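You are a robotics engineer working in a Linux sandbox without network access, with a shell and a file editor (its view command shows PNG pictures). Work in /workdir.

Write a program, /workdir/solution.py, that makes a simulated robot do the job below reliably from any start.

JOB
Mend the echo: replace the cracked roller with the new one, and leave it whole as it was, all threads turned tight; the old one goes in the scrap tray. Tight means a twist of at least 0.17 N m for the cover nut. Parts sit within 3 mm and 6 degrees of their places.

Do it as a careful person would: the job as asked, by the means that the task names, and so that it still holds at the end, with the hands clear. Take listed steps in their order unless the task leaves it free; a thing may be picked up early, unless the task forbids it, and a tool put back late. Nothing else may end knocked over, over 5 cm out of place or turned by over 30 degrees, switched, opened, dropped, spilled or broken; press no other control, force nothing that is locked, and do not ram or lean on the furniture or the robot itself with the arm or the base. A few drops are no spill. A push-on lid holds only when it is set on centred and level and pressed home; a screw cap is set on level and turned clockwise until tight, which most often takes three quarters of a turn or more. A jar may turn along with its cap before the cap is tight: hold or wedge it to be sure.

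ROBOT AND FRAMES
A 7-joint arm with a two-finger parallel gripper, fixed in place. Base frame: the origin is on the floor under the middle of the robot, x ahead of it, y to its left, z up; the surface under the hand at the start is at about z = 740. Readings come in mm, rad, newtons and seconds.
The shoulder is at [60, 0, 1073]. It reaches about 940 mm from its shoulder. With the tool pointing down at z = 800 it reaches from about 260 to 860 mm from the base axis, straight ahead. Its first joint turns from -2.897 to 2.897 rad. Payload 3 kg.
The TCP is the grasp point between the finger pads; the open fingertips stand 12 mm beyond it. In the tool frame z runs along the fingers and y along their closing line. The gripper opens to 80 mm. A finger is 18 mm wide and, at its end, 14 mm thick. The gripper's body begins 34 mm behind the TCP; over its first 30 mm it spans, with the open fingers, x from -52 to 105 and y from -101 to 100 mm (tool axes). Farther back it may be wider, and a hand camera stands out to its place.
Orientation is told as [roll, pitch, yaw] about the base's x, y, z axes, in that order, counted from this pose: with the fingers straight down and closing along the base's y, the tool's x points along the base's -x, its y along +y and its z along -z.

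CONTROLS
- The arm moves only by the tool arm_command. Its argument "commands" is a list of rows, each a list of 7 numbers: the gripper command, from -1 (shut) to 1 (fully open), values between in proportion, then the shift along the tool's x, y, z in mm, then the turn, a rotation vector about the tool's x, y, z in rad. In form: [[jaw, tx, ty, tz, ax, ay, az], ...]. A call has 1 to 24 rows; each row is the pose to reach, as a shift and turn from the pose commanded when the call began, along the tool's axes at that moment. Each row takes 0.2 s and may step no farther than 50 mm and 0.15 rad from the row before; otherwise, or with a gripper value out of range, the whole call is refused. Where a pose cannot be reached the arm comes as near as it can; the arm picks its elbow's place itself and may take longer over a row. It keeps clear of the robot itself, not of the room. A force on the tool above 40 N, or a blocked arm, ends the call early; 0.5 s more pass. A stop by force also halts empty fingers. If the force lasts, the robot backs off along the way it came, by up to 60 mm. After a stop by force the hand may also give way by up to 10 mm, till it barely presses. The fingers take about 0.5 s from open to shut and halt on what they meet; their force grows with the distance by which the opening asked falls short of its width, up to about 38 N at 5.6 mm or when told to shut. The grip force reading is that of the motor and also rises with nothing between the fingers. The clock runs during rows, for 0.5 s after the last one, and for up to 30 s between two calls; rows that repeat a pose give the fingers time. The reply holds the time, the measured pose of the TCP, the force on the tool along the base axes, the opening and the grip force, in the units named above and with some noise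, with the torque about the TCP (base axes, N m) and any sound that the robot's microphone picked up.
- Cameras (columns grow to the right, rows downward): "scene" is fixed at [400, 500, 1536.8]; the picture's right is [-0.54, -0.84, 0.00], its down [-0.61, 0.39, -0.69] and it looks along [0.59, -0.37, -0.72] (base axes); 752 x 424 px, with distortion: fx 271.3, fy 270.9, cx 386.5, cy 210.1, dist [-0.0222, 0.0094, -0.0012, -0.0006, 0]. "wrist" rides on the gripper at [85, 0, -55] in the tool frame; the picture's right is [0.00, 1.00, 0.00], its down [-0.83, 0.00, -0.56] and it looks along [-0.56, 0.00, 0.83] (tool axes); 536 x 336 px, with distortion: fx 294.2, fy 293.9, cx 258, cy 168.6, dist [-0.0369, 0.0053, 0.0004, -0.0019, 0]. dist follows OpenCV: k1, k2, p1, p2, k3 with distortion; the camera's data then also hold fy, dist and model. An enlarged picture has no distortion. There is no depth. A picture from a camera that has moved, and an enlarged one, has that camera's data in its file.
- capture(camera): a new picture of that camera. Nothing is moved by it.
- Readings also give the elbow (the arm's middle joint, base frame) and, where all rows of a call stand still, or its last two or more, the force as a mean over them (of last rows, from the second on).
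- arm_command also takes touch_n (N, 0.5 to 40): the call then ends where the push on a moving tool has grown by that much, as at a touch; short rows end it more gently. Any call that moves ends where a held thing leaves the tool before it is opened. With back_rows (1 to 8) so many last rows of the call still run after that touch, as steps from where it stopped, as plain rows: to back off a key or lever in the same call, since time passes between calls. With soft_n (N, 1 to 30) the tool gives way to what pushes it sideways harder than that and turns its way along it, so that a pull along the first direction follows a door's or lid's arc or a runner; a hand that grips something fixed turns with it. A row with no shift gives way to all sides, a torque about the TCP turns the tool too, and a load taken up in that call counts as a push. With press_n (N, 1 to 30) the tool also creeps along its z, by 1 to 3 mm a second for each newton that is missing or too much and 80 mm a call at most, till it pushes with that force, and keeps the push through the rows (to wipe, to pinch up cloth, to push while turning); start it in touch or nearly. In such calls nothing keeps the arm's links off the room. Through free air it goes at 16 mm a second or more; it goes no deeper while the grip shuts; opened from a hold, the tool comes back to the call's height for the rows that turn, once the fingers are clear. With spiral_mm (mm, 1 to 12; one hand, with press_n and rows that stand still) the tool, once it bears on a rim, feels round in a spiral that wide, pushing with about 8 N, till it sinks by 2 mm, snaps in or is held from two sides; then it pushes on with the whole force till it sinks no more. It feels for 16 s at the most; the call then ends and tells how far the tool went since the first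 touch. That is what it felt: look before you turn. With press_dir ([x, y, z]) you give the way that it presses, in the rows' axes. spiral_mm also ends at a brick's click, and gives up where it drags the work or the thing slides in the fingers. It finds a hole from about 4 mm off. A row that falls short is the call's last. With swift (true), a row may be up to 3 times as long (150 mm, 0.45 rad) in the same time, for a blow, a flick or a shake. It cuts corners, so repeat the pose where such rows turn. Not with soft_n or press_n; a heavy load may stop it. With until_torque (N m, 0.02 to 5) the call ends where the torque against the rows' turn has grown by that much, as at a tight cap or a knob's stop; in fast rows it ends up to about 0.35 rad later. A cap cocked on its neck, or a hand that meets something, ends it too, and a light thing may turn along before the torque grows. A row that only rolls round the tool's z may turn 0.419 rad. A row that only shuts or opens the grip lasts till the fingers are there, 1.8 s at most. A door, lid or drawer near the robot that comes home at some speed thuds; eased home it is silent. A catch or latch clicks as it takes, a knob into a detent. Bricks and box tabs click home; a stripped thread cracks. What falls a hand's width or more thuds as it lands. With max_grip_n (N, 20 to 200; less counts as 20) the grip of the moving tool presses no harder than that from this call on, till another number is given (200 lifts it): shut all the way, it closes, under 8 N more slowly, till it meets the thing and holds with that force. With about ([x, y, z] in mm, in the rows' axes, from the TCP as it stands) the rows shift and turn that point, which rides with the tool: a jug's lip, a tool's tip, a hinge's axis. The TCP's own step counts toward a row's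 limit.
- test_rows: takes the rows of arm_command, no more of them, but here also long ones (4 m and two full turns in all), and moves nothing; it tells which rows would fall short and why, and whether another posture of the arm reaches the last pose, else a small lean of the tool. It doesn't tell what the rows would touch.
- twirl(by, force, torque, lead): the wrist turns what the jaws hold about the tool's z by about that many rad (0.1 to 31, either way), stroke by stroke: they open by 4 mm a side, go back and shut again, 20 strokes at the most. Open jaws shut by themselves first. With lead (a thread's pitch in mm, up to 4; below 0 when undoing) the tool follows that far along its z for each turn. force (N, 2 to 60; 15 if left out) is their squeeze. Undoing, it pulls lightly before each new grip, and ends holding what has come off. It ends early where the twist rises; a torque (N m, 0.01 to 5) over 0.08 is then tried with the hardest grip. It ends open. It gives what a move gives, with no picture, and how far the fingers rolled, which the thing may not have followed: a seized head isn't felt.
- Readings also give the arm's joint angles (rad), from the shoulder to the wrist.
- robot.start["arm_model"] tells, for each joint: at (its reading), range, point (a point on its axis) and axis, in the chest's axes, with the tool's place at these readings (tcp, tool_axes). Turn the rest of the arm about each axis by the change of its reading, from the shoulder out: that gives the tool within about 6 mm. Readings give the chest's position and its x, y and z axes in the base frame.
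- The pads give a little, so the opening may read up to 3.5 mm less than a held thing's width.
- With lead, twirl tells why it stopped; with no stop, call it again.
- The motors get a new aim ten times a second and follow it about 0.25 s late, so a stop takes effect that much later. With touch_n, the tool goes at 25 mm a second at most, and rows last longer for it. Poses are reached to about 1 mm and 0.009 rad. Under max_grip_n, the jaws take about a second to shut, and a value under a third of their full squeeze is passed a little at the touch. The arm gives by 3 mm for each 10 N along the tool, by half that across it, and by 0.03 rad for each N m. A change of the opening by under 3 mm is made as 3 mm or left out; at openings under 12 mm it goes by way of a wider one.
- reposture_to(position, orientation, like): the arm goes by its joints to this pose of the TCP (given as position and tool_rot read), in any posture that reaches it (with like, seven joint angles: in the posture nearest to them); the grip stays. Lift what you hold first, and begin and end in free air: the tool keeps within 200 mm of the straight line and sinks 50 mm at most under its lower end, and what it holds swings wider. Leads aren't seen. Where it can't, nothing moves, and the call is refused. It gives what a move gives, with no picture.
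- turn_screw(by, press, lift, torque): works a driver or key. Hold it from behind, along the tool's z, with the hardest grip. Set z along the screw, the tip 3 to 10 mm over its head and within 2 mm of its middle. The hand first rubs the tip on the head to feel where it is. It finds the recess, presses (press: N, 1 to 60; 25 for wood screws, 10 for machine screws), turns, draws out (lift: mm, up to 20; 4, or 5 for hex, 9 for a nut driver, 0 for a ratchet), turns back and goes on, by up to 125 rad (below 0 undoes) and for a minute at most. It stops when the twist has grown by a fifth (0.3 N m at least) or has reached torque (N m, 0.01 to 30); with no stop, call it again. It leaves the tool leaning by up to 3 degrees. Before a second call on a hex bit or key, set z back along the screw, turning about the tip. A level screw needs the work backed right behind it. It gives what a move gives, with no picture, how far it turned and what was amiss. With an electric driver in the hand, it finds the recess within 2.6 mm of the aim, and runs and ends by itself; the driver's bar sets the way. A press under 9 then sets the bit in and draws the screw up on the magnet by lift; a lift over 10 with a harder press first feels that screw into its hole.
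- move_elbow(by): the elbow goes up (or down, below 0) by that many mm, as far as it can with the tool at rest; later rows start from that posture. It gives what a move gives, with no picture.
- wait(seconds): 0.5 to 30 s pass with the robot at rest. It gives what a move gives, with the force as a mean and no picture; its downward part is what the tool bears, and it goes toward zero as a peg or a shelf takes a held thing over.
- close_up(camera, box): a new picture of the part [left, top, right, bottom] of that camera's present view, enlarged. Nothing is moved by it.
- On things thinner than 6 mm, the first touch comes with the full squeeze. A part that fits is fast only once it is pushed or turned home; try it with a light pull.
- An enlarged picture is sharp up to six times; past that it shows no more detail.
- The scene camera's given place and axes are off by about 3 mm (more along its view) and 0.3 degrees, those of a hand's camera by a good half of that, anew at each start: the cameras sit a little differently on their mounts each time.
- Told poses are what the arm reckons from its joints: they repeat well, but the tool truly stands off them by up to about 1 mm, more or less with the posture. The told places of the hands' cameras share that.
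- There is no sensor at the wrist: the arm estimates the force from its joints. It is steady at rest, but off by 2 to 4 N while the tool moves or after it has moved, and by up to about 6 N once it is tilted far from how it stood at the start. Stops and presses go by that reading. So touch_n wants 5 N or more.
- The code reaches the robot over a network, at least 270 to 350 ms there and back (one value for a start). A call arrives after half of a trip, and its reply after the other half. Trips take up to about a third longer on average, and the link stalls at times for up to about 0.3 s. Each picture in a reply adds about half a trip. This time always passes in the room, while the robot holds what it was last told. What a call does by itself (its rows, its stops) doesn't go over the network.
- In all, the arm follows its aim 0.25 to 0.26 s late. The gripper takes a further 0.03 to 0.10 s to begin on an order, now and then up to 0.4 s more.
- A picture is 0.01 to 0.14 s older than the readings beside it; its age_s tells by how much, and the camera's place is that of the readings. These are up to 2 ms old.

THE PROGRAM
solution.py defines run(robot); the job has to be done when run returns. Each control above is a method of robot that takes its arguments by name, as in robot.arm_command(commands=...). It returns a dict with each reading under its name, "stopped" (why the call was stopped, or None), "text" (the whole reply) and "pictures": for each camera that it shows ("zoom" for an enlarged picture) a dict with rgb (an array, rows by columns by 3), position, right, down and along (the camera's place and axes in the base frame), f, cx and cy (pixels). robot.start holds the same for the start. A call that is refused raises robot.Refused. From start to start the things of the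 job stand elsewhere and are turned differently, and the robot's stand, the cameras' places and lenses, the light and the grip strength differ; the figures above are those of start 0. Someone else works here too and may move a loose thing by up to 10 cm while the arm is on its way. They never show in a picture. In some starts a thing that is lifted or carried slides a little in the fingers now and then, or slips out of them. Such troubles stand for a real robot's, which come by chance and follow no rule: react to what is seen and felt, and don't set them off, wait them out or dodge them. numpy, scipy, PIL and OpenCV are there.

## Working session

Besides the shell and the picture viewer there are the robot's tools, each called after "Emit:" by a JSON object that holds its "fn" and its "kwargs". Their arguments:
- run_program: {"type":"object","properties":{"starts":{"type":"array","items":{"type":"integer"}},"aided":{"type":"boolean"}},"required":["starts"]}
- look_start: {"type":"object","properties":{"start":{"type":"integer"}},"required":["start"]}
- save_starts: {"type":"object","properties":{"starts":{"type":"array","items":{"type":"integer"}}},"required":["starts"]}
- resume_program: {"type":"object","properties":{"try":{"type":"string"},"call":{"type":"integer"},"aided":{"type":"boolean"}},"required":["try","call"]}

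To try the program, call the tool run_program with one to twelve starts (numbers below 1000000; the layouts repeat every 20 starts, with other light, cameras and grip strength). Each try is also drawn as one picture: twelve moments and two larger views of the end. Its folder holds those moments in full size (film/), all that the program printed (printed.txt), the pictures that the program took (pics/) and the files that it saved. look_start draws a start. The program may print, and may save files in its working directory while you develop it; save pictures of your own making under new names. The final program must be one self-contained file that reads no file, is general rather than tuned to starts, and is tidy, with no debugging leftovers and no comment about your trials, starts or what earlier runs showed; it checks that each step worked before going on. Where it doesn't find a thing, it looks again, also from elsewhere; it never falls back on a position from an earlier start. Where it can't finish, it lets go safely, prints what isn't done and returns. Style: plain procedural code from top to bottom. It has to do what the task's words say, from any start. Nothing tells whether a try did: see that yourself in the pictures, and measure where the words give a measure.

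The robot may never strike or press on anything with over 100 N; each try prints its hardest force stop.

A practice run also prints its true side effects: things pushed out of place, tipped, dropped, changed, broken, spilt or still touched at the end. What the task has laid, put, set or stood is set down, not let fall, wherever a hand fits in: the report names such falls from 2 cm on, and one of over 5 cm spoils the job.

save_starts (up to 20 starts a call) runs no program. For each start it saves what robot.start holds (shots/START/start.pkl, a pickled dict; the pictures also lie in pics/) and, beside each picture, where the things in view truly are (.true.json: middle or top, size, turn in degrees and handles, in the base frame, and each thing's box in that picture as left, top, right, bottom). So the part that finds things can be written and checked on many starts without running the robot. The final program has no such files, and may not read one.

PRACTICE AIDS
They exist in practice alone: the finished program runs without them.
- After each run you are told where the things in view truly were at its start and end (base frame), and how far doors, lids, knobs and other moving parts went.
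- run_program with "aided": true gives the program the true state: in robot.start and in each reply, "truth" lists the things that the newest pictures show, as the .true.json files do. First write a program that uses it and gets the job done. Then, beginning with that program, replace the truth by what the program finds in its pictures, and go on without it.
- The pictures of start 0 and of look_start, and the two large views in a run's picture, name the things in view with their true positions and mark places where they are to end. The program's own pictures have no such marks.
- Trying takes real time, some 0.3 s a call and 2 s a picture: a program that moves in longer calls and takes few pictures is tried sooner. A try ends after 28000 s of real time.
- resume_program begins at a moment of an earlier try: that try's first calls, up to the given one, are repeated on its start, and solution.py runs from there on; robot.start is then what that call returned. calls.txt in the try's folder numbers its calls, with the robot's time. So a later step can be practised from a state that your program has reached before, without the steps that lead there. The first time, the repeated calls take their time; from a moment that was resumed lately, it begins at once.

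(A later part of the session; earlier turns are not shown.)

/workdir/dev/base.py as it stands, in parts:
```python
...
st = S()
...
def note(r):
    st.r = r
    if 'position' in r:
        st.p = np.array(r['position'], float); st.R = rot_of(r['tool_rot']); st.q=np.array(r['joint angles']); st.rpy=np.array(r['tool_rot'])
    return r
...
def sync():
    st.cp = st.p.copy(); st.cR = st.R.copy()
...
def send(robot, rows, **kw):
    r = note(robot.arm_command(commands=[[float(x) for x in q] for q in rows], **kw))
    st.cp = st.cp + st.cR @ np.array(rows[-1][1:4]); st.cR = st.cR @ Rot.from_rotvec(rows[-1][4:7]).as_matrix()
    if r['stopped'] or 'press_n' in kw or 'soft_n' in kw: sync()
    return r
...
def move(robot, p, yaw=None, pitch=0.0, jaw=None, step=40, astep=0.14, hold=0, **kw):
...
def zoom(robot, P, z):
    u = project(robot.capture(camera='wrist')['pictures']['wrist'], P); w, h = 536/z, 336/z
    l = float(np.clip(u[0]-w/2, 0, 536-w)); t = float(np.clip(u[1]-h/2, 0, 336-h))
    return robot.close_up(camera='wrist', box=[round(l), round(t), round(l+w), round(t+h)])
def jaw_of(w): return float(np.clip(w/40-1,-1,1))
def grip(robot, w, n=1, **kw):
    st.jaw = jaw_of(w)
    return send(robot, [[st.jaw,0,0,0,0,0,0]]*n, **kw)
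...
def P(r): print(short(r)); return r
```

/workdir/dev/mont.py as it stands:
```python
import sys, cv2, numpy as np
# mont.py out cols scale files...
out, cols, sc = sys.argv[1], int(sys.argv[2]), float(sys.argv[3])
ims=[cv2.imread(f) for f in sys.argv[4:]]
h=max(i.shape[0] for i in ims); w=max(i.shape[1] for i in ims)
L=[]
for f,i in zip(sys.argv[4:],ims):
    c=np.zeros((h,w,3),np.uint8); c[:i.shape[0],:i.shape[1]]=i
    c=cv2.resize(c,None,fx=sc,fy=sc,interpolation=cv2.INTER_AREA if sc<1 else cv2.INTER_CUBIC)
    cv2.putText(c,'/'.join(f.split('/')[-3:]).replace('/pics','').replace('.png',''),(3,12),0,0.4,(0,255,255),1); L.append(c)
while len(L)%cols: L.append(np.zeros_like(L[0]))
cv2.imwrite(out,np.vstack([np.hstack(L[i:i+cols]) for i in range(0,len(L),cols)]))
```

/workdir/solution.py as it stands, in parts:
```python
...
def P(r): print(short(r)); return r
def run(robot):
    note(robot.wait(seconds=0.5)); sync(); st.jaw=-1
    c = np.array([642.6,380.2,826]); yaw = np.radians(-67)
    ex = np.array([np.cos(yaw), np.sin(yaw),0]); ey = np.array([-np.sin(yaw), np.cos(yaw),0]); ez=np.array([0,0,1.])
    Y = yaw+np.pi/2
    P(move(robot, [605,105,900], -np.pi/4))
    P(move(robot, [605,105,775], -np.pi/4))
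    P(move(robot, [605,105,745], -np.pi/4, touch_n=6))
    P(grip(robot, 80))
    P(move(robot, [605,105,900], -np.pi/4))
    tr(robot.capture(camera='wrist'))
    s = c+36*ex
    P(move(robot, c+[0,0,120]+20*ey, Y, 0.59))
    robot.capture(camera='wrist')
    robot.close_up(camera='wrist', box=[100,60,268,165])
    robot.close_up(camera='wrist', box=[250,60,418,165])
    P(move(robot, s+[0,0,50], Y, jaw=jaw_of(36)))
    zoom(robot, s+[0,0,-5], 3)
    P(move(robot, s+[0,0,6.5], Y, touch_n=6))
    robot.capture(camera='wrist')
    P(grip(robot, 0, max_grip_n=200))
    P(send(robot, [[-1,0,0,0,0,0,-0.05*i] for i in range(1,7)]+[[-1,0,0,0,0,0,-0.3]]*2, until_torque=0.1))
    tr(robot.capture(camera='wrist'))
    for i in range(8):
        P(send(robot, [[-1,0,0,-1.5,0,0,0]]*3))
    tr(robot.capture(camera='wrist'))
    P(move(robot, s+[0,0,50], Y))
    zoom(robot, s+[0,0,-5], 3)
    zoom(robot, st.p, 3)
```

Emit:
{"fn": "resume_program", "kwargs": {"try": "runs/006_start8", "call": 51, "aided": true}}

```text
start 8: the program ran to its end; ended at 456 s after 33 calls; force stops 0; side effects: none; picture: runs/007_start8/film.png
truly, at the start (base frame, mm): tape echo middle [661.0, 388.0, 794.0], turned -67.0 degrees; new roller middle [471.0, 246.0, 747.0], turned 109.0 degrees; head cover middle [643.0, 380.0, 826.0], turned -67.0 degrees; cover nut middle [604.0, 470.0, 844.0], turned -67.0 degrees; cover nut middle [682.0, 290.0, 844.0], turned -67.0 degrees; cracked roller middle [657.0, 347.0, 811.0], turned -67.0 degrees; scrap tray top [785.0, 184.0, 744.0], turned 16.0 degrees
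truly, at the end (base frame, mm): tape echo middle [661.0, 388.0, 794.0], turned -67.0 degrees; new roller middle [471.0, 246.0, 747.0], turned 109.0 degrees; head cover middle [605.0, 106.0, 750.0], turned -44.0 degrees; roller cap middle [657.0, 347.0, 825.0], turned -67.0 degrees; cover nut middle [485.0, 422.0, 747.0], turned 98.0 degrees; cover nut middle [512.0, 358.0, 747.0], turned 98.0 degrees; cracked roller middle [657.0, 347.0, 811.0], turned -67.0 degrees; scrap tray top [785.0, 184.0, 744.0], turned 16.0 degrees; scrap tray middle [785.0, 184.0, 753.0], turned 16.0 degrees; echo leaflet middle [876.0, 533.0, 873.0], turned -44.0 degrees; caddy middle [328.0, 540.0, 766.0], turned -45.0 degrees
.0, 747.0] [24.0, 24.0, 15.0] 98.0 0 [740.0, 755.0]
      cracked roller [657.0, 347.0, 811.0] [31.0, 31.0, 14.0] -67.0 0 [804.0, 818.0]
t=442.1 p=[650.4, 315.2, 843.7] rot=[-0.021, -0.068, 0.557] F=[-0.8, 0.6, 0.4] M=[-0.15, -0.01, -0.15] w=0.0 g=33.2 q=[0.36, 0.64, 0.14, 1.79, -0.16, 0.65, 0.04] stop=None mean force=[-0.79, 0.57, 0.41]
t=443.6 p=[650.5, 315.3, 845.2] rot=[-0.021, -0.068, 0.557] F=[-0.8, 0.6, 0.1] M=[-0.07, -0.09, -0.11] w=0.0 g=33.1 q=[0.36, 0.63, 0.14, 1.79, -0.16, 0.65, 0.04] stop=None mean force=[-0.84, 0.61, 0.12]
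t=445.0 p=[650.4, 315.3, 846.5] rot=[-0.021, -0.068, 0.557] F=[-1.1, 0.6, 0.0] M=[-0.11, -0.18, -0.13] w=0.0 g=33.1 q=[0.36, 0.63, 0.14, 1.79, -0.16, 0.66, 0.04] stop=None mean force=[-1.15, 0.55, -0.02]
t=446.4 p=[650.6, 315.2, 848.4] rot=[-0.021, -0.068, 0.557] F=[-0.8, 0.5, -0.2] M=[-0.09, -0.01, -0.11] w=0.0 g=33.0 q=[0.36, 0.63, 0.14, 1.79, -0.16, 0.66, 0.04] stop=None mean force=[-0.81, 0.56, -0.13]
t=447.9 p=[649.3, 315.5, 849.4] rot=[-0.021, -0.068, 0.557] F=[-0.2, 0.7, -0.3] M=[-0.08, -0.08, -0.09] w=0.0 g=33.1 q=[0.36, 0.62, 0.14, 1.8, -0.16, 0.66, 0.04] stop=None mean force=[-0.25, 0.74, -0.28]
t=449.3 p=[649.6, 315.4, 850.8] rot=[-0.021, -0.068, 0.557] F=[-0.4, 0.8, -0.7] M=[-0.09, -0.12, -0.23] w=0.0 g=32.7 q=[0.36, 0.62, 0.14, 1.8, -0.16, 0.66, 0.04] stop=None mean force=[-0.39, 0.79, -0.68]
t=450.7 p=[649.5, 315.1, 853.0] rot=[-0.021, -0.068, 0.557] F=[-0.3, 0.8, -1.0] M=[-0.06, 0.0, -0.15] w=0.0 g=33.7 q=[0.36, 0.62, 0.14, 1.8, -0.16, 0.67, 0.04] stop=None mean force=[-0.35, 0.82, -0.92]
t=452.2 p=[649.4, 315.4, 853.7] rot=[-0.021, -0.068, 0.557] F=[0.0, 1.0, -1.0] M=[-0.07, -0.05, -0.14] w=0.0 g=33.2 q=[0.36, 0.61, 0.14, 1.8, -0.16, 0.67, 0.04] stop=None mean force=[-0.07, 0.98, -1.06]
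      tape echo [661.0, 388.0, 794.0] [240.0, 171.0, 107.0] -67.0 0 [740.0, 847.0]
      new roller [471.0, 246.0, 747.0] [31.0, 31.0, 14.0] 109.0 0 [740.0, 754.0]
      head cover [605.0, 106.0, 750.0] [220.0, 50.0, 20.0] -44.0 0 [740.0, 760.0]
      roller cap [657.0, 347.0, 825.0] [18.0, 18.0, 12.0] -67.0 0 [819.0, 831.0]
      cover nut [485.0, 422.0, 747.0] [24.0, 24.0, 15.0] 98.0 0 [740.0, 755.0]
      cover nut [512.0, 358.0, 747.0] [24.0, 24.0, 15.0] 98.0 0 [740.0, 755.0]
      cracked roller [657.0, 347.0, 811.0] [31.0, 31.0, 14.0] -67.0 0 [804.0, 818.0]
t=453.9 p=[656.4, 347.0, 875.3] rot=[0.005, 0.002, 0.4] F=[-0.8, -0.3, 0.9] M=[0.05, -0.1, 0.01] w=0.0 g=32.9 q=[0.41, 0.66, 0.13, 1.63, -0.1, 0.86, 0.18] stop=None
```

```bash
cd /workdir; grep -v -E "^      " runs/007_start8/printed.txt | cut -c1-260 | head -14; cd runs/007_start8/pics; ls *.png | tr '\n' ' '; python3 ../../../dev/mont.py /workdir/pics/m.jpg 3 1 $(ls *.png | tail -n 13 | head -9); head -60 ../calls.txt | tail -12
```

```text
t=418.3 p=[604.9, 105.2, 900.4] rot=[-0.005, 0.0, -0.786] F=[-0.7, 0.0, -0.7] M=[-0.05, -0.13, 0.03] w=49.5 g=19.0 q=[0.32, 0.27, -0.12, 2.2, 0.05, 0.68, 0.94] stop=None
t=420.1 p=[605.1, 104.9, 775.1] rot=[0.004, 0.0, -0.785] F=[1.2, 0.3, -0.5] M=[0.06, -0.02, 0.04] w=49.5 g=18.4 q=[0.28, 0.55, -0.08, 2.17, 0.11, 0.42, 0.9] stop=None
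t=422.1 p=[605.3, 104.9, 755.2] rot=[0.002, 0.0, -0.785] F=[-0.8, -0.3, 1.9] M=[0.0, -0.12, 0.07] w=49.5 g=18.7 q=[0.28, 0.6, -0.08, 2.15, 0.12, 0.39, 0.89] stop=stopped in row 1: the force on the tool changed by as much as was asked; the commanded pose now li
t=423.4 p=[605.4, 104.9, 755.1] rot=[0.002, 0.0, -0.785] F=[-0.3, -0.2, 1.0] M=[0.08, -0.06, 0.09] w=79.6 g=0.1 q=[0.28, 0.6, -0.08, 2.15, 0.12, 0.39, 0.89] stop=None mean force=[-0.34, -0.22, 1.07]
t=425.0 p=[604.8, 105.2, 900.7] rot=[0.004, 0.0, -0.785] F=[0.3, 1.3, -1.1] M=[-0.04, 0.11, -0.03] w=79.6 g=0.1 q=[0.32, 0.27, -0.13, 2.2, 0.06, 0.67, 0.94] stop=None
t=428.5 p=[654.4, 354.0, 940.1] rot=[0.002, 0.518, 0.26] F=[-0.4, 0.0, 0.1] M=[0.0, -0.02, 0.17] w=79.6 g=0.0 q=[0.45, 1.18, 0.15, 0.5, 0.0, 1.97, 0.28] stop=None out of reach, approached as far as the arm can=row 9 (row 9: the arm is stretched; short by 7.0 m
t=432.3 p=[648.8, 315.6, 868.5] rot=[-0.005, -0.072, 0.26] F=[-0.6, 1.3, 0.3] M=[-0.11, -0.13, 0.01] w=44.5 g=0.1 q=[0.42, 0.58, 0.08, 1.8, -0.1, 0.69, 0.3] stop=None
t=435.6 p=[649.7, 315.5, 842.5] rot=[-0.002, -0.071, 0.258] F=[-0.8, -0.1, 1.6] M=[0.07, 0.01, 0.01] w=36.3 g=0.1 q=[0.42, 0.63, 0.08, 1.8, -0.11, 0.65, 0.31] stop=stopped in row 2: the force on the tool changed by as much as was asked; the commanded pose now 
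t=437.3 p=[649.8, 315.5, 842.4] rot=[-0.003, -0.071, 0.258] F=[-0.3, 0.6, 0.4] M=[-0.04, 0.03, 0.01] w=0.0 g=33.1 q=[0.42, 0.63, 0.08, 1.8, -0.11, 0.65, 0.31] stop=None mean force=[-0.31, 0.46, 0.65]
t=440.2 p=[650.4, 315.5, 842.3] rot=[-0.021, -0.068, 0.557] F=[-0.7, 0.5, 0.5] M=[-0.03, -0.09, -0.09] w=0.0 g=32.8 q=[0.37, 0.64, 0.14, 1.79, -0.16, 0.65, 0.04] stop=None mean force=[-0.72, 0.61, 0.42]
t=442.1 p=[650.4, 315.2, 843.7] rot=[-0.021, -0.068, 0.557] F=[-0.8, 0.6, 0.4] M=[-0.15, -0.01, -0.15] w=0.0 g=33.2 q=[0.36, 0.64, 0.14, 1.79, -0.16, 0.65, 0.04] stop=None mean force=[-0.79, 0.57, 0.41]
t=443.6 p=[650.5, 315.3, 845.2] rot=[-0.021, -0.068, 0.557] F=[-0.8, 0.6, 0.1] M=[-0.07, -0.09, -0.11] w=0.0 g=33.1 q=[0.36, 0.63, 0.14, 1.79, -0.16, 0.65, 0.04] stop=None mean force=[-0.84, 0.61, 0.12]
t=445.0 p=[650.4, 315.3, 846.5] rot=[-0.021, -0.068, 0.557] F=[-1.1, 0.6, 0.0] M=[-0.11, -0.18, -0.13] w=0.0 g=33.1 q=[0.36, 0.63, 0.14, 1.79, -0.16, 0.66, 0.04] stop=None mean force=[-1.15, 0.55, -0.02]
t=446.4 p=[650.6, 315.2, 848.4] rot=[-0.021, -0.068, 0.557] F=[-0.8, 0.5, -0.2] M=[-0.09, -0.01, -0.11] w=0.0 g=33.0 q=[0.36, 0.63, 0.14, 1.79, -0.16, 0.66, 0.04] stop=None mean force=[-0.81, 0.56, -0.13]
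062_scene.png 069_wrist.png 071_wrist.png 072_zoom.png 073_zoom.png 075_wrist.png 076_zoom.png 078_wrist.png 082_wrist.png 091_wrist.png 093_wrist.png 094_zoom.png 095_wrist.png 096_zoom.png 49 413.0 s capture
50 414.2 s arm_command
51 414.6 s capture
52 416.1 s wait
53 418.3 s arm_command
54 420.1 s arm_command
55 422.1 s arm_command
56 423.4 s arm_command
57 425.0 s arm_command
58 425.4 s capture
59 428.5 s arm_command
60 428.8 s capture
```

View /workdir/pics/m.jpg

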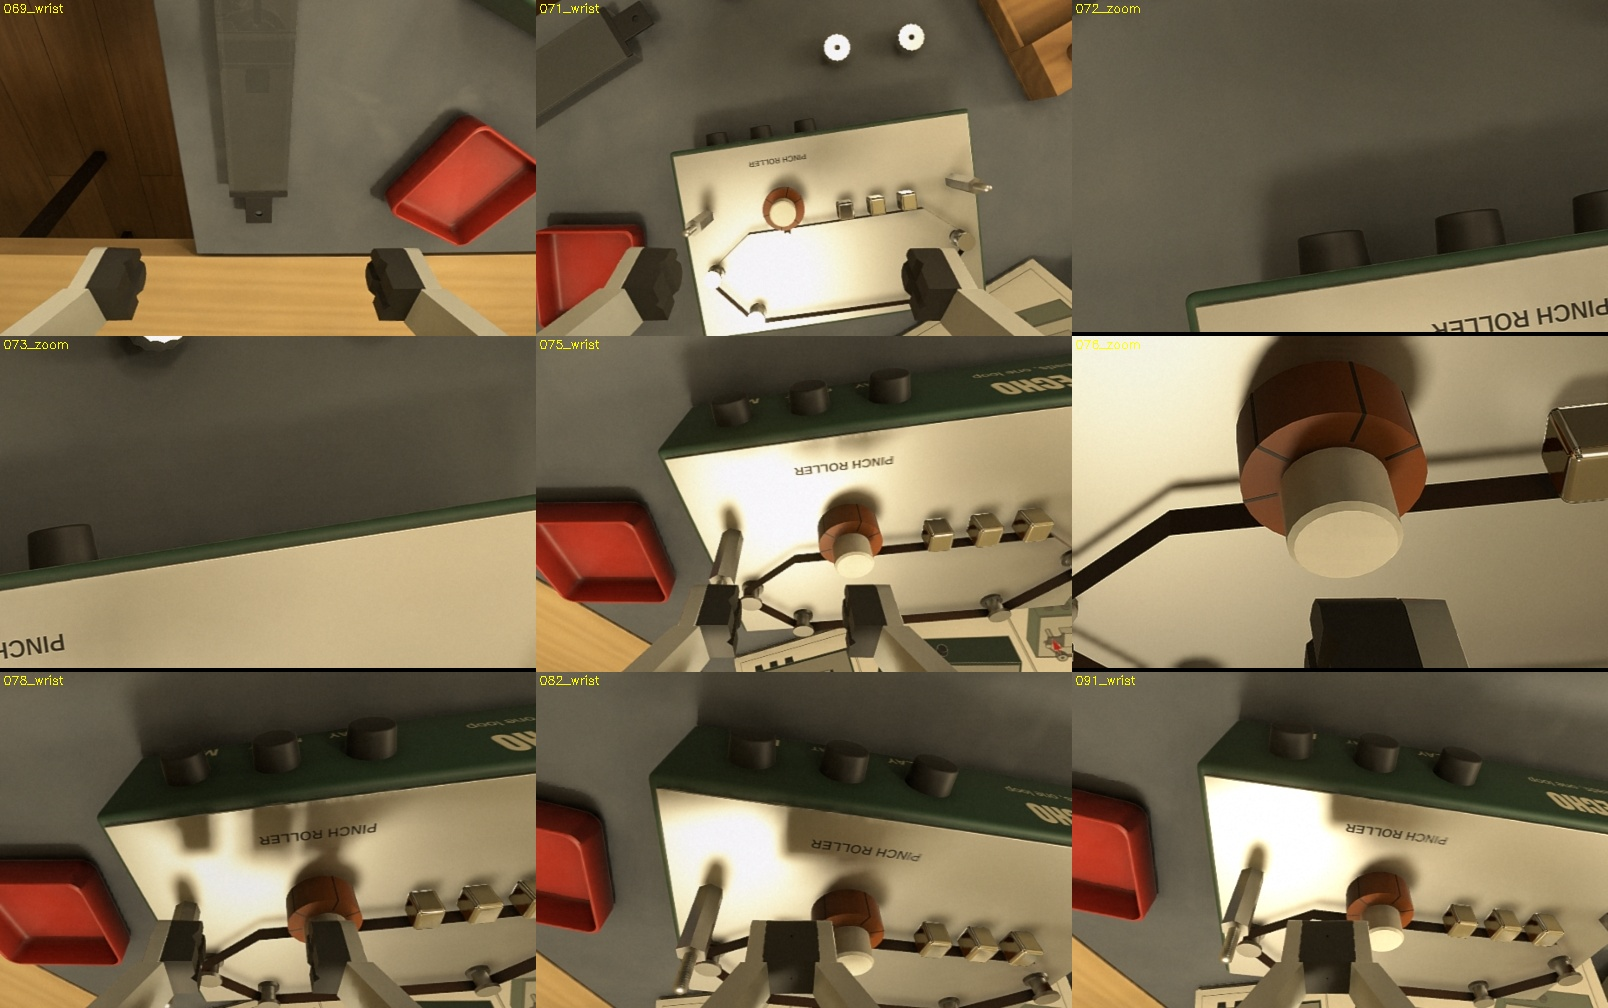

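```bash
cd /workdir; python3 - <<'EOF'
s=open('dev/base.py').read()
s=s.replace("if r['stopped'] or 'press_n' in kw or 'soft_n' in kw: sync()","if r['stopped'] or 'press_n' in kw or 'soft_n' in kw or 'out of reach' in r['text']: sync()")
open('dev/base.py','w').write(s)
s=open('solution.py').read()
s=open('dev/base.py').read()+s[s.index('def run('):]
s=s.replace("P(move(robot, c+[0,0,120]+20*ey, Y, 0.59))","P(move(robot, c+[0,0,100]-10*ey, Y, 0.4))").replace("box=[100,60,268,165]","box=[60,100,328,268]").replace("box=[250,60,418,165]","box=[250,100,518,268]")
open('solution.py','w').write(s)
EOF
```

```text
(no output)
```

Emit:
{"fn": "resume_program", "kwargs": {"try": "runs/006_start8", "call": 51, "aided": true}}

```text
start 8: the program ran to its end; ended at 455 s after 33 calls; force stops 0; side effects: te collar is still touched; picture: runs/008_start8/film.png
truly, at the start (base frame, mm): tape echo middle [661.0, 388.0, 794.0], turned -67.0 degrees; new roller middle [471.0, 246.0, 747.0], turned 109.0 degrees; head cover middle [643.0, 380.0, 826.0], turned -67.0 degrees; cover nut middle [604.0, 470.0, 844.0], turned -67.0 degrees; cover nut middle [682.0, 290.0, 844.0], turned -67.0 degrees; cracked roller middle [657.0, 347.0, 811.0], turned -67.0 degrees; scrap tray top [785.0, 184.0, 744.0], turned 16.0 degrees
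truly, at the end (base frame, mm): tape echo middle [661.0, 388.0, 794.0], turned -67.0 degrees; new roller middle [471.0, 246.0, 747.0], turned 109.0 degrees; head cover middle [605.0, 106.0, 750.0], turned -44.0 degrees; roller cap middle [656.0, 348.0, 868.0], turned -68.0 degrees; cover nut middle [485.0, 422.0, 747.0], turned 98.0 degrees; cover nut middle [512.0, 358.0, 747.0], turned 98.0 degrees; cracked roller middle [657.0, 347.0, 811.0], turned -67.0 degrees; scrap tray top [785.0, 184.0, 744.0], turned 16.0 degrees; scrap tray middle [785.0, 184.0, 753.0], turned 16.0 degrees; echo leaflet middle [876.0, 533.0, 873.0], turned -44.0 degrees; caddy middle [328.0, 540.0, 766.0], turned -45.0 degrees
0, 15.0] 98.0 0 [740.0, 755.0]
      cracked roller [657.0, 347.0, 811.0] [31.0, 31.0, 14.0] -67.0 0 [804.0, 818.0]
t=440.5 p=[657.5, 346.9, 832.8] rot=[-0.002, 0.005, 0.428] F=[0.4, 0.1, -2.1] M=[-0.03, -0.04, 0.18] w=17.2 g=46.7 q=[0.42, 0.74, 0.13, 1.62, -0.12, 0.8, 0.17] stop=None mean force=[0.54, 0.23, -1.86]
t=441.9 p=[657.4, 347.1, 835.8] rot=[-0.002, 0.004, 0.426] F=[0.1, -0.2, -0.4] M=[-0.07, 0.04, -0.06] w=17.2 g=47.0 q=[0.42, 0.74, 0.13, 1.62, -0.12, 0.8, 0.17] stop=None mean force=[-0.05, -0.34, -0.45] heard=pop
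t=443.4 p=[657.4, 347.0, 837.1] rot=[-0.002, 0.004, 0.426] F=[0.0, -0.2, -0.8] M=[-0.03, 0.07, -0.13] w=17.2 g=47.4 q=[0.42, 0.73, 0.13, 1.62, -0.12, 0.8, 0.17] stop=None mean force=[-0.04, -0.31, -0.75]
t=445.6 p=[657.7, 347.5, 839.0] rot=[-0.002, 0.005, 0.426] F=[-1.0, -1.5, -0.5] M=[-0.08, -0.24, -0.06] w=17.2 g=46.7 q=[0.42, 0.73, 0.13, 1.61, -0.12, 0.81, 0.17] stop=None mean force=[-0.44, -0.44, -0.71]
t=447.0 p=[657.4, 347.9, 840.0] rot=[-0.002, 0.004, 0.426] F=[-0.3, -0.1, -1.0] M=[0.1, -0.17, -0.14] w=17.2 g=47.2 q=[0.42, 0.73, 0.13, 1.62, -0.12, 0.81, 0.17] stop=None mean force=[-0.35, -0.07, -0.96]
t=448.4 p=[657.5, 347.8, 842.2] rot=[-0.002, 0.004, 0.426] F=[-0.6, 0.1, -1.1] M=[-0.07, -0.12, -0.18] w=17.2 g=46.8 q=[0.42, 0.72, 0.13, 1.62, -0.12, 0.81, 0.17] stop=None mean force=[-0.61, 0.12, -1.09]
t=449.9 p=[657.5, 347.8, 843.1] rot=[-0.002, 0.004, 0.426] F=[-0.3, 0.1, -1.2] M=[-0.03, -0.04, -0.11] w=17.2 g=47.0 q=[0.42, 0.72, 0.13, 1.62, -0.12, 0.82, 0.17] stop=None mean force=[-0.4, 0.13, -1.13]
t=451.3 p=[657.2, 347.8, 844.2] rot=[-0.002, 0.004, 0.426] F=[-0.3, 0.3, -1.3] M=[-0.03, -0.07, -0.16] w=17.2 g=47.1 q=[0.42, 0.72, 0.13, 1.62, -0.12, 0.82, 0.17] stop=None mean force=[-0.28, 0.31, -1.36]
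      tape echo [661.0, 388.0, 794.0] [240.0, 171.0, 107.0] -67.0 0 [740.0, 847.0]
      new roller [471.0, 246.0, 747.0] [31.0, 31.0, 14.0] 109.0 0 [740.0, 754.0]
      head cover [605.0, 106.0, 750.0] [220.0, 50.0, 20.0] -44.0 0 [740.0, 760.0]
      roller cap [657.0, 348.0, 837.0] [18.0, 18.0, 12.0] -67.0 0 [830.0, 843.0]
      cover nut [485.0, 422.0, 747.0] [24.0, 24.0, 15.0] 98.0 0 [740.0, 755.0]
      cover nut [512.0, 358.0, 747.0] [24.0, 24.0, 15.0] 98.0 0 [740.0, 755.0]
      cracked roller [657.0, 347.0, 811.0] [31.0, 31.0, 14.0] -67.0 0 [804.0, 818.0]
t=453.0 p=[656.5, 347.8, 876.6] rot=[0.005, 0.0, 0.398] F=[-0.5, 0.8, -0.2] M=[-0.05, -0.04, -0.04] w=17.2 g=46.8 q=[0.41, 0.66, 0.14, 1.63, -0.1, 0.86, 0.19] stop=None
```

```bash
cd /workdir; grep -v -E "^      (tape|new|head|cover)" runs/008_start8/printed.txt | sed 's/q=\[[^]]*\]//' | cut -c1-220 | tail -n +6; cd runs/008_start8/pics; ls *.png | tr '\n' ' '; python3 ../../../dev/mont.py /workdir/pics/m.jpg 3 1 $(ls *.png | tail -n 12); tail -2 ../calls.txt
```

```text
      roller cap [657.0, 347.0, 825.0] [18.0, 18.0, 12.0] -67.0 0 [819.0, 831.0]
      cracked roller [657.0, 347.0, 811.0] [31.0, 31.0, 14.0] -67.0 0 [804.0, 818.0]
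t=428.9 p=[634.4, 375.6, 926.1] rot=[-0.005, 0.4, 0.394] F=[-0.5, 0.5, 0.4] M=[0.06, -0.02, 0.0] w=79.6 g=0.0  stop=None
t=432.0 p=[657.8, 346.6, 876.0] rot=[-0.002, 0.005, 0.401] F=[-1.1, 0.9, 0.5] M=[-0.15, -0.05, 0.14] w=56.6 g=0.1  stop=None
t=435.6 p=[658.0, 346.7, 832.7] rot=[-0.002, 0.005, 0.401] F=[0.2, 0.1, 1.1] M=[-0.02, 0.04, 0.18] w=36.3 g=0.0  stop=None
t=437.4 p=[657.7, 347.0, 832.8] rot=[-0.002, 0.005, 0.401] F=[-0.3, 1.6, 1.1] M=[-0.05, 0.03, 0.09] w=17.2 g=46.5  stop=None mean force=[-0.04, 0.89, 1.13]
t=438.6 p=[657.5, 346.9, 832.8] rot=[-0.002, 0.005, 0.428] F=[-0.9, 0.4, 0.9] M=[-0.02, -0.02, 0.18] w=17.2 g=46.8  stop=stopped in row 2: the torque grew by the amount asked; the commanded pose is now the measured one s
      roller cap [657.0, 347.0, 825.0] [18.0, 18.0, 12.0] -67.0 0 [819.0, 831.0]
      cracked roller [657.0, 347.0, 811.0] [31.0, 31.0, 14.0] -67.0 0 [804.0, 818.0]
t=440.5 p=[657.5, 346.9, 832.8] rot=[-0.002, 0.005, 0.428] F=[0.4, 0.1, -2.1] M=[-0.03, -0.04, 0.18] w=17.2 g=46.7  stop=None mean force=[0.54, 0.23, -1.86]
t=441.9 p=[657.4, 347.1, 835.8] rot=[-0.002, 0.004, 0.426] F=[0.1, -0.2, -0.4] M=[-0.07, 0.04, -0.06] w=17.2 g=47.0  stop=None mean force=[-0.05, -0.34, -0.45] heard=pop
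t=443.4 p=[657.4, 347.0, 837.1] rot=[-0.002, 0.004, 0.426] F=[0.0, -0.2, -0.8] M=[-0.03, 0.07, -0.13] w=17.2 g=47.4  stop=None mean force=[-0.04, -0.31, -0.75]
t=445.6 p=[657.7, 347.5, 839.0] rot=[-0.002, 0.005, 0.426] F=[-1.0, -1.5, -0.5] M=[-0.08, -0.24, -0.06] w=17.2 g=46.7  stop=None mean force=[-0.44, -0.44, -0.71]
t=447.0 p=[657.4, 347.9, 840.0] rot=[-0.002, 0.004, 0.426] F=[-0.3, -0.1, -1.0] M=[0.1, -0.17, -0.14] w=17.2 g=47.2  stop=None mean force=[-0.35, -0.07, -0.96]
t=448.4 p=[657.5, 347.8, 842.2] rot=[-0.002, 0.004, 0.426] F=[-0.6, 0.1, -1.1] M=[-0.07, -0.12, -0.18] w=17.2 g=46.8  stop=None mean force=[-0.61, 0.12, -1.09]
t=449.9 p=[657.5, 347.8, 843.1] rot=[-0.002, 0.004, 0.426] F=[-0.3, 0.1, -1.2] M=[-0.03, -0.04, -0.11] w=17.2 g=47.0  stop=None mean force=[-0.4, 0.13, -1.13]
t=451.3 p=[657.2, 347.8, 844.2] rot=[-0.002, 0.004, 0.426] F=[-0.3, 0.3, -1.3] M=[-0.03, -0.07, -0.16] w=17.2 g=47.1  stop=None mean force=[-0.28, 0.31, -1.36]
      roller cap [657.0, 348.0, 837.0] [18.0, 18.0, 12.0] -67.0 0 [830.0, 843.0]
      cracked roller [657.0, 347.0, 811.0] [31.0, 31.0, 14.0] -67.0 0 [804.0, 818.0]
t=453.0 p=[656.5, 347.8, 876.6] rot=[0.005, 0.0, 0.398] F=[-0.5, 0.8, -0.2] M=[-0.05, -0.04, -0.04] w=17.2 g=46.8  stop=None
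063_scene.png 070_wrist.png 072_wrist.png 073_zoom.png 074_zoom.png 076_wrist.png 077_zoom.png 079_wrist.png 083_wrist.png 092_wrist.png 094_wrist.png 095_zoom.png 096_wrist.png 097_zoom.png 83 454.4 s capture
84 454.9 s close_up
```

View /workdir/pics/m.jpg

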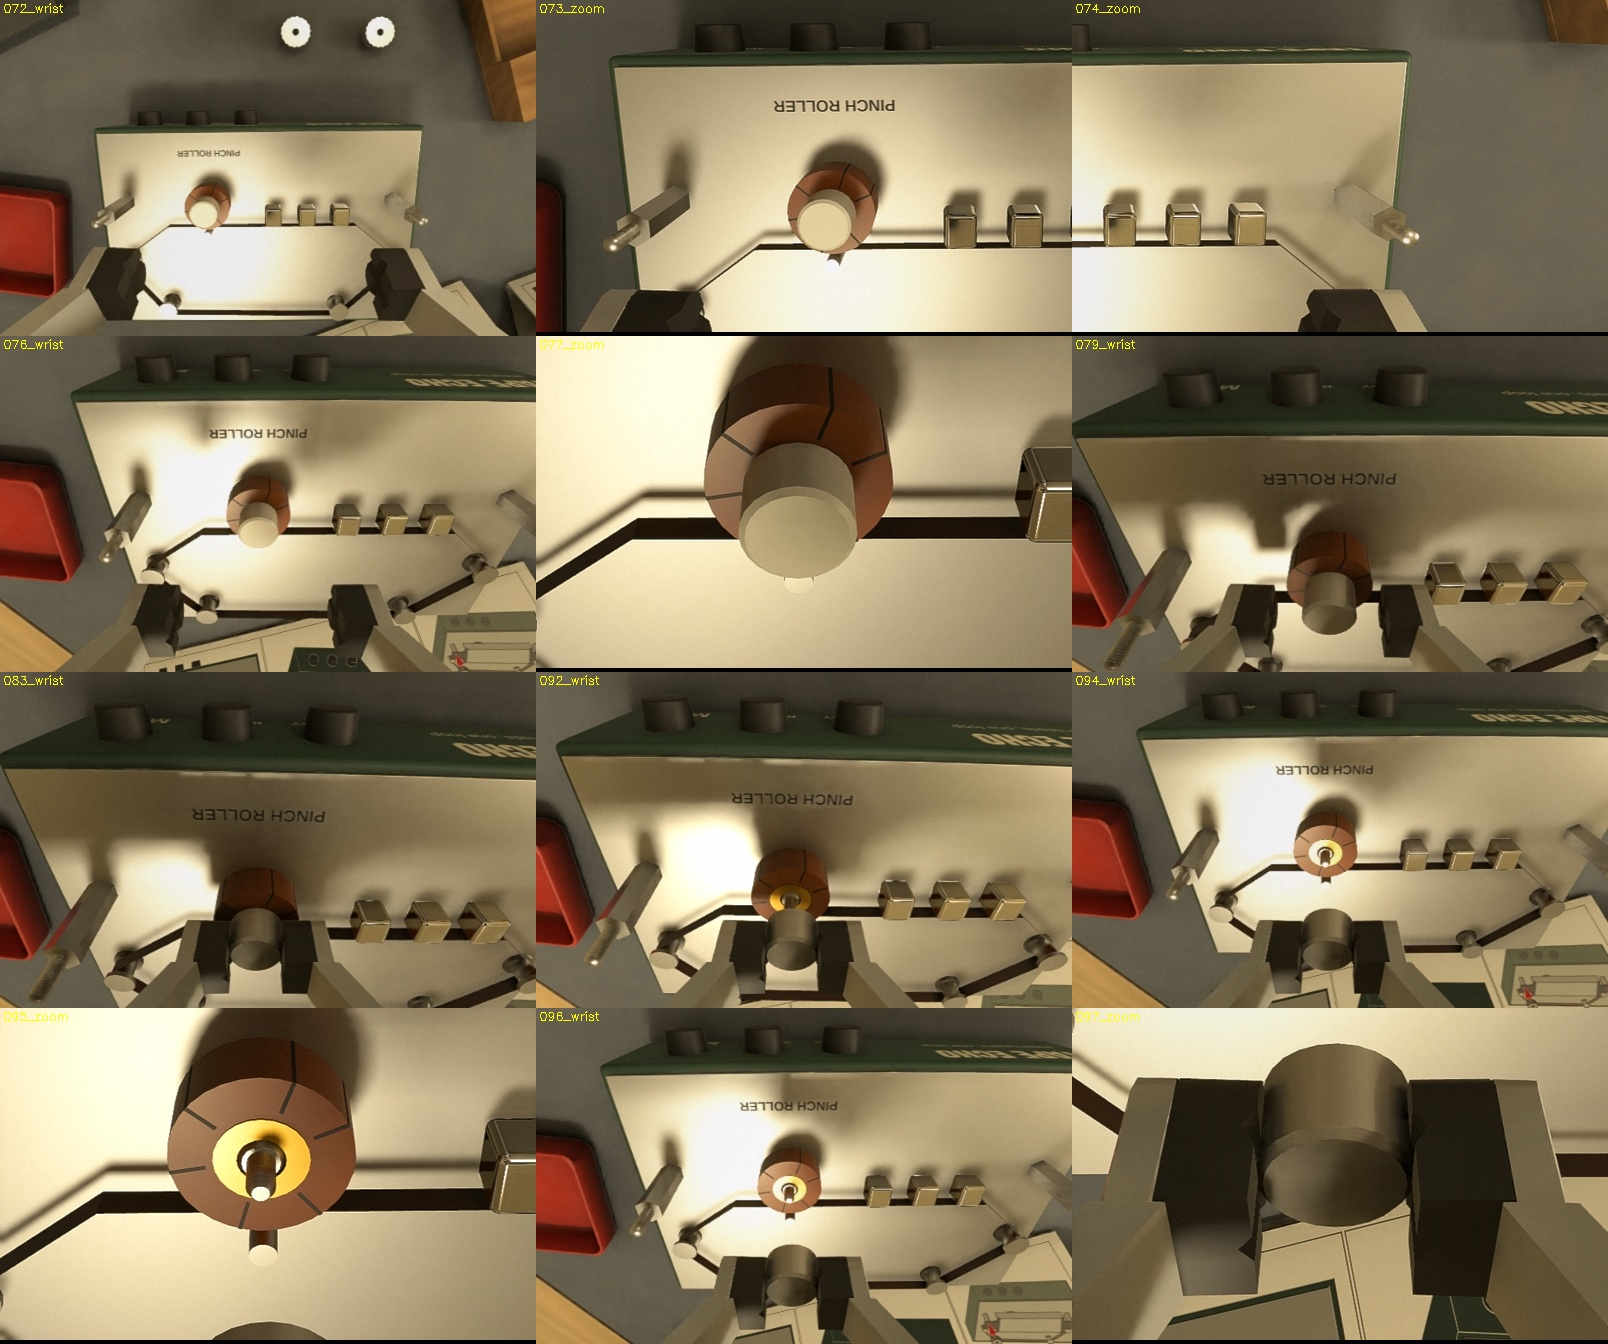

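```bash
cd /workdir; cat dev/base.py > solution.py; cat >> solution.py <<'EOF'
def run(robot):
    note(robot.wait(seconds=0.5)); sync(); st.jaw=-1
    c = np.array([642.9,380.4,826]); yaw = np.radians(-67)
    ex = np.array([np.cos(yaw), np.sin(yaw),0]); ey = np.array([-np.sin(yaw), np.cos(yaw),0]); ez=np.array([0,0,1.])
    Y = yaw+np.pi/2
    s = c+36*ex
    def at(p,z): return np.array([p[0],p[1],z])
    def T(): 
        r=robot.capture(camera='wrist')
        for t in r['truth']:
            if 'roller' in t['name']: print('     ',t['name'],t['centre'],t['yaw'],t['tilt'],t['foot_top_z'])
        return r
    q=[538,292]
    P(move(robot, at(q,880), Y)); P(move(robot, at(q,765), Y)); P(move(robot, at(q,748), Y, touch_n=6))
    P(grip(robot,36)); P(move(robot, at(q,800), Y)); T(); zoom(robot, at(q,746),3); P(move(robot, at(q,880), Y))
    P(move(robot, at(s,870), Y, jaw=jaw_of(40)))
    P(move(robot, at(s,819), Y, touch_n=6)); T()
    P(grip(robot,0,max_grip_n=20))
    P(move(robot, at(s,850), Y, touch_n=10)); T(); zoom(robot, at(s,815),3)
    P(move(robot, at(s,890), Y)); 
    t=[785,184]
    P(move(robot, at(t,890), Y));  P(move(robot, at(t,800), Y)); P(move(robot, at(t,750), Y, touch_n=6)); T()
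    P(grip(robot,42)); P(move(robot, at(t,890), Y)); T()
    n=[471,246]
    P(move(robot, at(n,890), Y, jaw=jaw_of(50))); P(move(robot, at(n,800), Y)); zoom(robot, at(n,750),3); P(move(robot, at(n,755), Y, touch_n=6))
    P(grip(robot,0)); P(move(robot, at(n,890), Y)); zoom(robot, st.p,3)
    P(move(robot, at(s,890), Y)); P(move(robot, at(s,850), Y)); T()
EOF
```

```text
(no output)
```

Emit:
{"fn": "resume_program", "kwargs": {"try": "runs/008_start8", "call": 84, "aided": true}}

```text
start 8: the program ran to its end; ended at 504 s after 38 calls; force stops 0; side effects: te roller is still touched; picture: runs/009_start8/film.png
truly, at the start (base frame, mm): tape echo middle [661.0, 388.0, 794.0], turned -67.0 degrees; new roller middle [471.0, 246.0, 747.0], turned 109.0 degrees; head cover middle [643.0, 380.0, 826.0], turned -67.0 degrees; cover nut middle [604.0, 470.0, 844.0], turned -67.0 degrees; cover nut middle [682.0, 290.0, 844.0], turned -67.0 degrees; cracked roller middle [657.0, 347.0, 811.0], turned -67.0 degrees; scrap tray top [785.0, 184.0, 744.0], turned 16.0 degrees
truly, at the end (base frame, mm): tape echo middle [661.0, 388.0, 794.0], turned -67.0 degrees; new roller middle [657.0, 347.0, 842.0], turned 109.0 degrees; head cover middle [605.0, 106.0, 750.0], turned -44.0 degrees; roller cap middle [538.0, 292.0, 746.0], turned -68.0 degrees; cover nut middle [485.0, 422.0, 747.0], turned 98.0 degrees; cover nut middle [512.0, 358.0, 747.0], turned 98.0 degrees; cracked roller middle [785.0, 186.0, 751.0], turned -61.0 degrees; scrap tray top [785.0, 184.0, 744.0], turned 16.0 degrees; scrap tray middle [785.0, 184.0, 753.0], turned 16.0 degrees; echo leaflet middle [876.0, 533.0, 873.0], turned -44.0 degrees; caddy middle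 [328.0, 540.0, 766.0], turned -45.0 degrees
.19, 1.06, 0.08, 1.22, -0.1, 0.86, -0.11] stop=stopped in row 2: the force on the tool changed by as much as was asked; the commanded pose now lies on the row's line, as far along as the tool got stopped in row 2=the force on the tool changed by as much as was asked; the commanded pose now lies on the row's line, as far along as the tool got
      new roller [471.0, 246.0, 747.0] 109.0 0 [740.0, 754.0]
      roller cap [538.0, 292.0, 746.0] -68.0 0 [740.0, 752.0]
      cracked roller [785.0, 186.0, 751.0] -61.0 0 [744.0, 758.0]
t=485.8 p=[784.7, 185.4, 758.6] rot=[-0.002, 0.001, 0.405] F=[1.0, 0.5, -0.6] M=[-0.01, 0.08, 0.05] w=42.1 g=0.0 q=[0.19, 1.06, 0.08, 1.22, -0.1, 0.86, -0.11] stop=None mean force=[0.95, 0.51, -0.48]
t=487.5 p=[785.6, 184.1, 889.9] rot=[-0.002, 0.0, 0.405] F=[-0.1, 0.7, -0.3] M=[-0.01, 0.06, 0.04] w=42.1 g=0.0 q=[0.18, 0.83, 0.09, 1.28, -0.08, 1.03, -0.12] stop=None
      new roller [471.0, 246.0, 747.0] 109.0 0 [740.0, 754.0]
      roller cap [538.0, 292.0, 746.0] -68.0 0 [740.0, 752.0]
      cracked roller [785.0, 186.0, 751.0] -61.0 0 [744.0, 758.0]
t=490.6 p=[470.9, 246.5, 889.3] rot=[-0.003, -0.004, 0.403] F=[1.3, 0.8, 1.5] M=[0.03, 0.21, -0.01] w=50.3 g=0.0 q=[0.33, 0.11, 0.21, 2.47, -0.05, 0.56, 0.18] stop=None
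t=492.1 p=[471.9, 246.5, 800.2] rot=[-0.002, 0.002, 0.404] F=[-0.5, 0.8, 0.2] M=[-0.1, -0.07, -0.02] w=50.3 g=0.1 q=[0.36, 0.36, 0.15, 2.45, -0.16, 0.35, 0.25] stop=None
t=495.7 p=[471.5, 245.9, 754.3] rot=[-0.002, 0.002, 0.404] F=[-0.5, 0.2, 1.4] M=[-0.06, -0.03, 0.06] w=50.3 g=0.1 q=[0.4, 0.49, 0.1, 2.41, -0.21, 0.25, 0.29] stop=None
t=497.8 p=[471.5, 245.9, 754.4] rot=[-0.002, 0.002, 0.404] F=[-0.6, 0.2, 1.2] M=[-0.02, -0.08, 0.07] w=30.4 g=17.3 q=[0.4, 0.49, 0.1, 2.41, -0.21, 0.25, 0.29] stop=None mean force=[-0.56, 0.21, 1.26]
t=499.4 p=[471.3, 246.3, 889.1] rot=[-0.002, 0.002, 0.404] F=[-0.2, 0.9, -0.5] M=[-0.1, 0.05, -0.15] w=30.4 g=17.2 q=[0.31, 0.12, 0.22, 2.47, -0.05, 0.56, 0.17] stop=None
t=502.5 p=[657.5, 348.1, 889.5] rot=[-0.002, 0.002, 0.404] F=[-1.0, -0.8, -0.9] M=[0.0, -0.2, -0.04] w=30.4 g=17.9 q=[0.38, 0.65, 0.18, 1.62, -0.14, 0.89, 0.2] stop=None
t=503.7 p=[657.7, 347.3, 849.8] rot=[-0.004, 0.0, 0.404] F=[-0.9, -0.7, -0.6] M=[0.11, -0.12, 0.0] w=30.4 g=17.4 q=[0.39, 0.71, 0.17, 1.62, -0.15, 0.82, 0.21] stop=None
      new roller [657.0, 347.0, 842.0] 109.0 0 [835.0, 850.0]
      roller cap [538.0, 292.0, 746.0] -68.0 0 [740.0, 752.0]
      cracked roller [785.0, 186.0, 751.0] -61.0 0 [744.0, 758.0]
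```

```bash
cd /workdir; cat runs/009_start8/printed.txt | sed 's/q=\[[^]]*\]//; s/M=\[[^]]*\]//' | cut -c1-170 ; cd runs/009_start8/pics; ls *.png | tr '\n' ' '; python3 ../../../dev/mont.py /workdir/pics/m.jpg 3 1 $(ls *.png | tail -n 14 | grep -v -E "XXX" | tail -n 12); tail -2 ../calls.txt
```

```text
t=458.2 p=[537.8, 292.0, 879.4] rot=[0.0, -0.002, 0.398] F=[0.4, -0.2, -0.3]  w=17.2 g=46.9  stop=None
t=459.6 p=[538.4, 291.4, 765.4] rot=[0.0, -0.003, 0.398] F=[-0.1, 0.7, 1.2]  w=17.2 g=47.2  stop=None
t=461.3 p=[538.5, 291.1, 754.3] rot=[0.0, -0.002, 0.398] F=[-0.5, 0.1, 1.1]  w=17.2 g=47.1  stop=stopped in row 1: the force on the tool changed by as much as was asked; 
t=462.5 p=[538.5, 291.1, 754.3] rot=[-0.002, -0.002, 0.398] F=[-0.5, 0.1, 0.6]  w=35.9 g=0.0  stop=None mean force=[-0.51, 0.1, 0.61]
t=463.8 p=[537.8, 292.9, 798.8] rot=[0.0, -0.002, 0.4] F=[-1.0, 0.0, -0.1]  w=35.9 g=0.1  stop=None
      new roller [471.0, 246.0, 747.0] 109.0 0 [740.0, 754.0]
      roller cap [538.0, 292.0, 746.0] -68.0 0 [740.0, 752.0]
      cracked roller [657.0, 347.0, 811.0] -67.0 0 [804.0, 818.0]
t=466.5 p=[538.0, 292.5, 880.0] rot=[-0.004, 0.002, 0.406] F=[-0.9, 0.6, -1.2]  w=35.9 g=0.0  stop=None
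t=468.2 p=[656.6, 348.9, 869.6] rot=[-0.004, 0.004, 0.406] F=[-0.7, 0.3, 0.1]  w=40.2 g=0.1  stop=None
t=471.0 p=[656.8, 348.6, 818.6] rot=[-0.004, 0.0, 0.406] F=[-0.6, 1.1, 0.9]  w=40.2 g=0.0  stop=None
      new roller [471.0, 246.0, 747.0] 109.0 0 [740.0, 754.0]
      roller cap [538.0, 292.0, 746.0] -68.0 0 [740.0, 752.0]
      cracked roller [657.0, 347.0, 811.0] -67.0 0 [804.0, 818.0]
t=473.0 p=[657.3, 347.6, 818.6] rot=[-0.003, 0.0, 0.405] F=[1.0, -1.0, 0.4]  w=30.4 g=17.6  stop=None mean force=[0.17, 0.04, 0.6]
t=475.1 p=[656.2, 348.6, 849.4] rot=[-0.002, 0.002, 0.405] F=[-0.5, 1.1, -0.9]  w=30.4 g=18.5  stop=None
      new roller [471.0, 246.0, 747.0] 109.0 0 [740.0, 754.0]
      roller cap [538.0, 292.0, 746.0] -68.0 0 [740.0, 752.0]
      cracked roller [656.0, 349.0, 842.0] -66.0 0 [835.0, 849.0]
t=477.8 p=[656.6, 349.1, 889.7] rot=[-0.002, 0.0, 0.405] F=[0.0, 1.4, -0.6]  w=30.4 g=17.8  stop=None
t=479.8 p=[785.0, 186.1, 889.5] rot=[0.0, 0.002, 0.405] F=[-1.2, 0.1, -1.0]  w=30.4 g=17.7  stop=None
t=481.2 p=[785.9, 186.1, 801.0] rot=[-0.004, -0.002, 0.405] F=[0.1, 0.8, -0.3]  w=30.4 g=18.0  stop=None
t=484.1 p=[784.7, 185.4, 758.6] rot=[-0.002, 0.001, 0.405] F=[0.9, 0.6, 0.3]  w=30.4 g=17.5  stop=stopped in row 2: the force on the tool changed by as much as was asked;
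      new roller [471.0, 246.0, 747.0] 109.0 0 [740.0, 754.0]
      roller cap [538.0, 292.0, 746.0] -68.0 0 [740.0, 752.0]
      cracked roller [785.0, 186.0, 751.0] -61.0 0 [744.0, 758.0]
t=485.8 p=[784.7, 185.4, 758.6] rot=[-0.002, 0.001, 0.405] F=[1.0, 0.5, -0.6]  w=42.1 g=0.0  stop=None mean force=[0.95, 0.51, -0.48]
t=487.5 p=[785.6, 184.1, 889.9] rot=[-0.002, 0.0, 0.405] F=[-0.1, 0.7, -0.3]  w=42.1 g=0.0  stop=None
      new roller [471.0, 246.0, 747.0] 109.0 0 [740.0, 754.0]
      roller cap [538.0, 292.0, 746.0] -68.0 0 [740.0, 752.0]
      cracked roller [785.0, 186.0, 751.0] -61.0 0 [744.0, 758.0]
t=490.6 p=[470.9, 246.5, 889.3] rot=[-0.003, -0.004, 0.403] F=[1.3, 0.8, 1.5]  w=50.3 g=0.0  stop=None
t=492.1 p=[471.9, 246.5, 800.2] rot=[-0.002, 0.002, 0.404] F=[-0.5, 0.8, 0.2]  w=50.3 g=0.1  stop=None
t=495.7 p=[471.5, 245.9, 754.3] rot=[-0.002, 0.002, 0.404] F=[-0.5, 0.2, 1.4]  w=50.3 g=0.1  stop=None
t=497.8 p=[471.5, 245.9, 754.4] rot=[-0.002, 0.002, 0.404] F=[-0.6, 0.2, 1.2]  w=30.4 g=17.3  stop=None mean force=[-0.56, 0.21, 1.26]
t=499.4 p=[471.3, 246.3, 889.1] rot=[-0.002, 0.002, 0.404] F=[-0.2, 0.9, -0.5]  w=30.4 g=17.2  stop=None
t=502.5 p=[657.5, 348.1, 889.5] rot=[-0.002, 0.002, 0.404] F=[-1.0, -0.8, -0.9]  w=30.4 g=17.9  stop=None
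t=503.7 p=[657.7, 347.3, 849.8] rot=[-0.004, 0.0, 0.404] F=[-0.9, -0.7, -0.6]  w=30.4 g=17.4  stop=None
      new roller [657.0, 347.0, 842.0] 109.0 0 [835.0, 850.0]
      roller cap [538.0, 292.0, 746.0] -68.0 0 [740.0, 752.0]
      cracked roller [785.0, 186.0, 751.0] -61.0 0 [744.0, 758.0]
098_zoom.png 106_wrist.png 107_wrist.png 108_zoom.png 112_wrist.png 115_wrist.png 116_wrist.png 117_zoom.png 122_wrist.png 126_wrist.png 129_wrist.png 130_zoom.png 134_wrist.png 135_zoom.png 138_wrist.png 121 503.7 s arm_command
122 504.0 s capture
```

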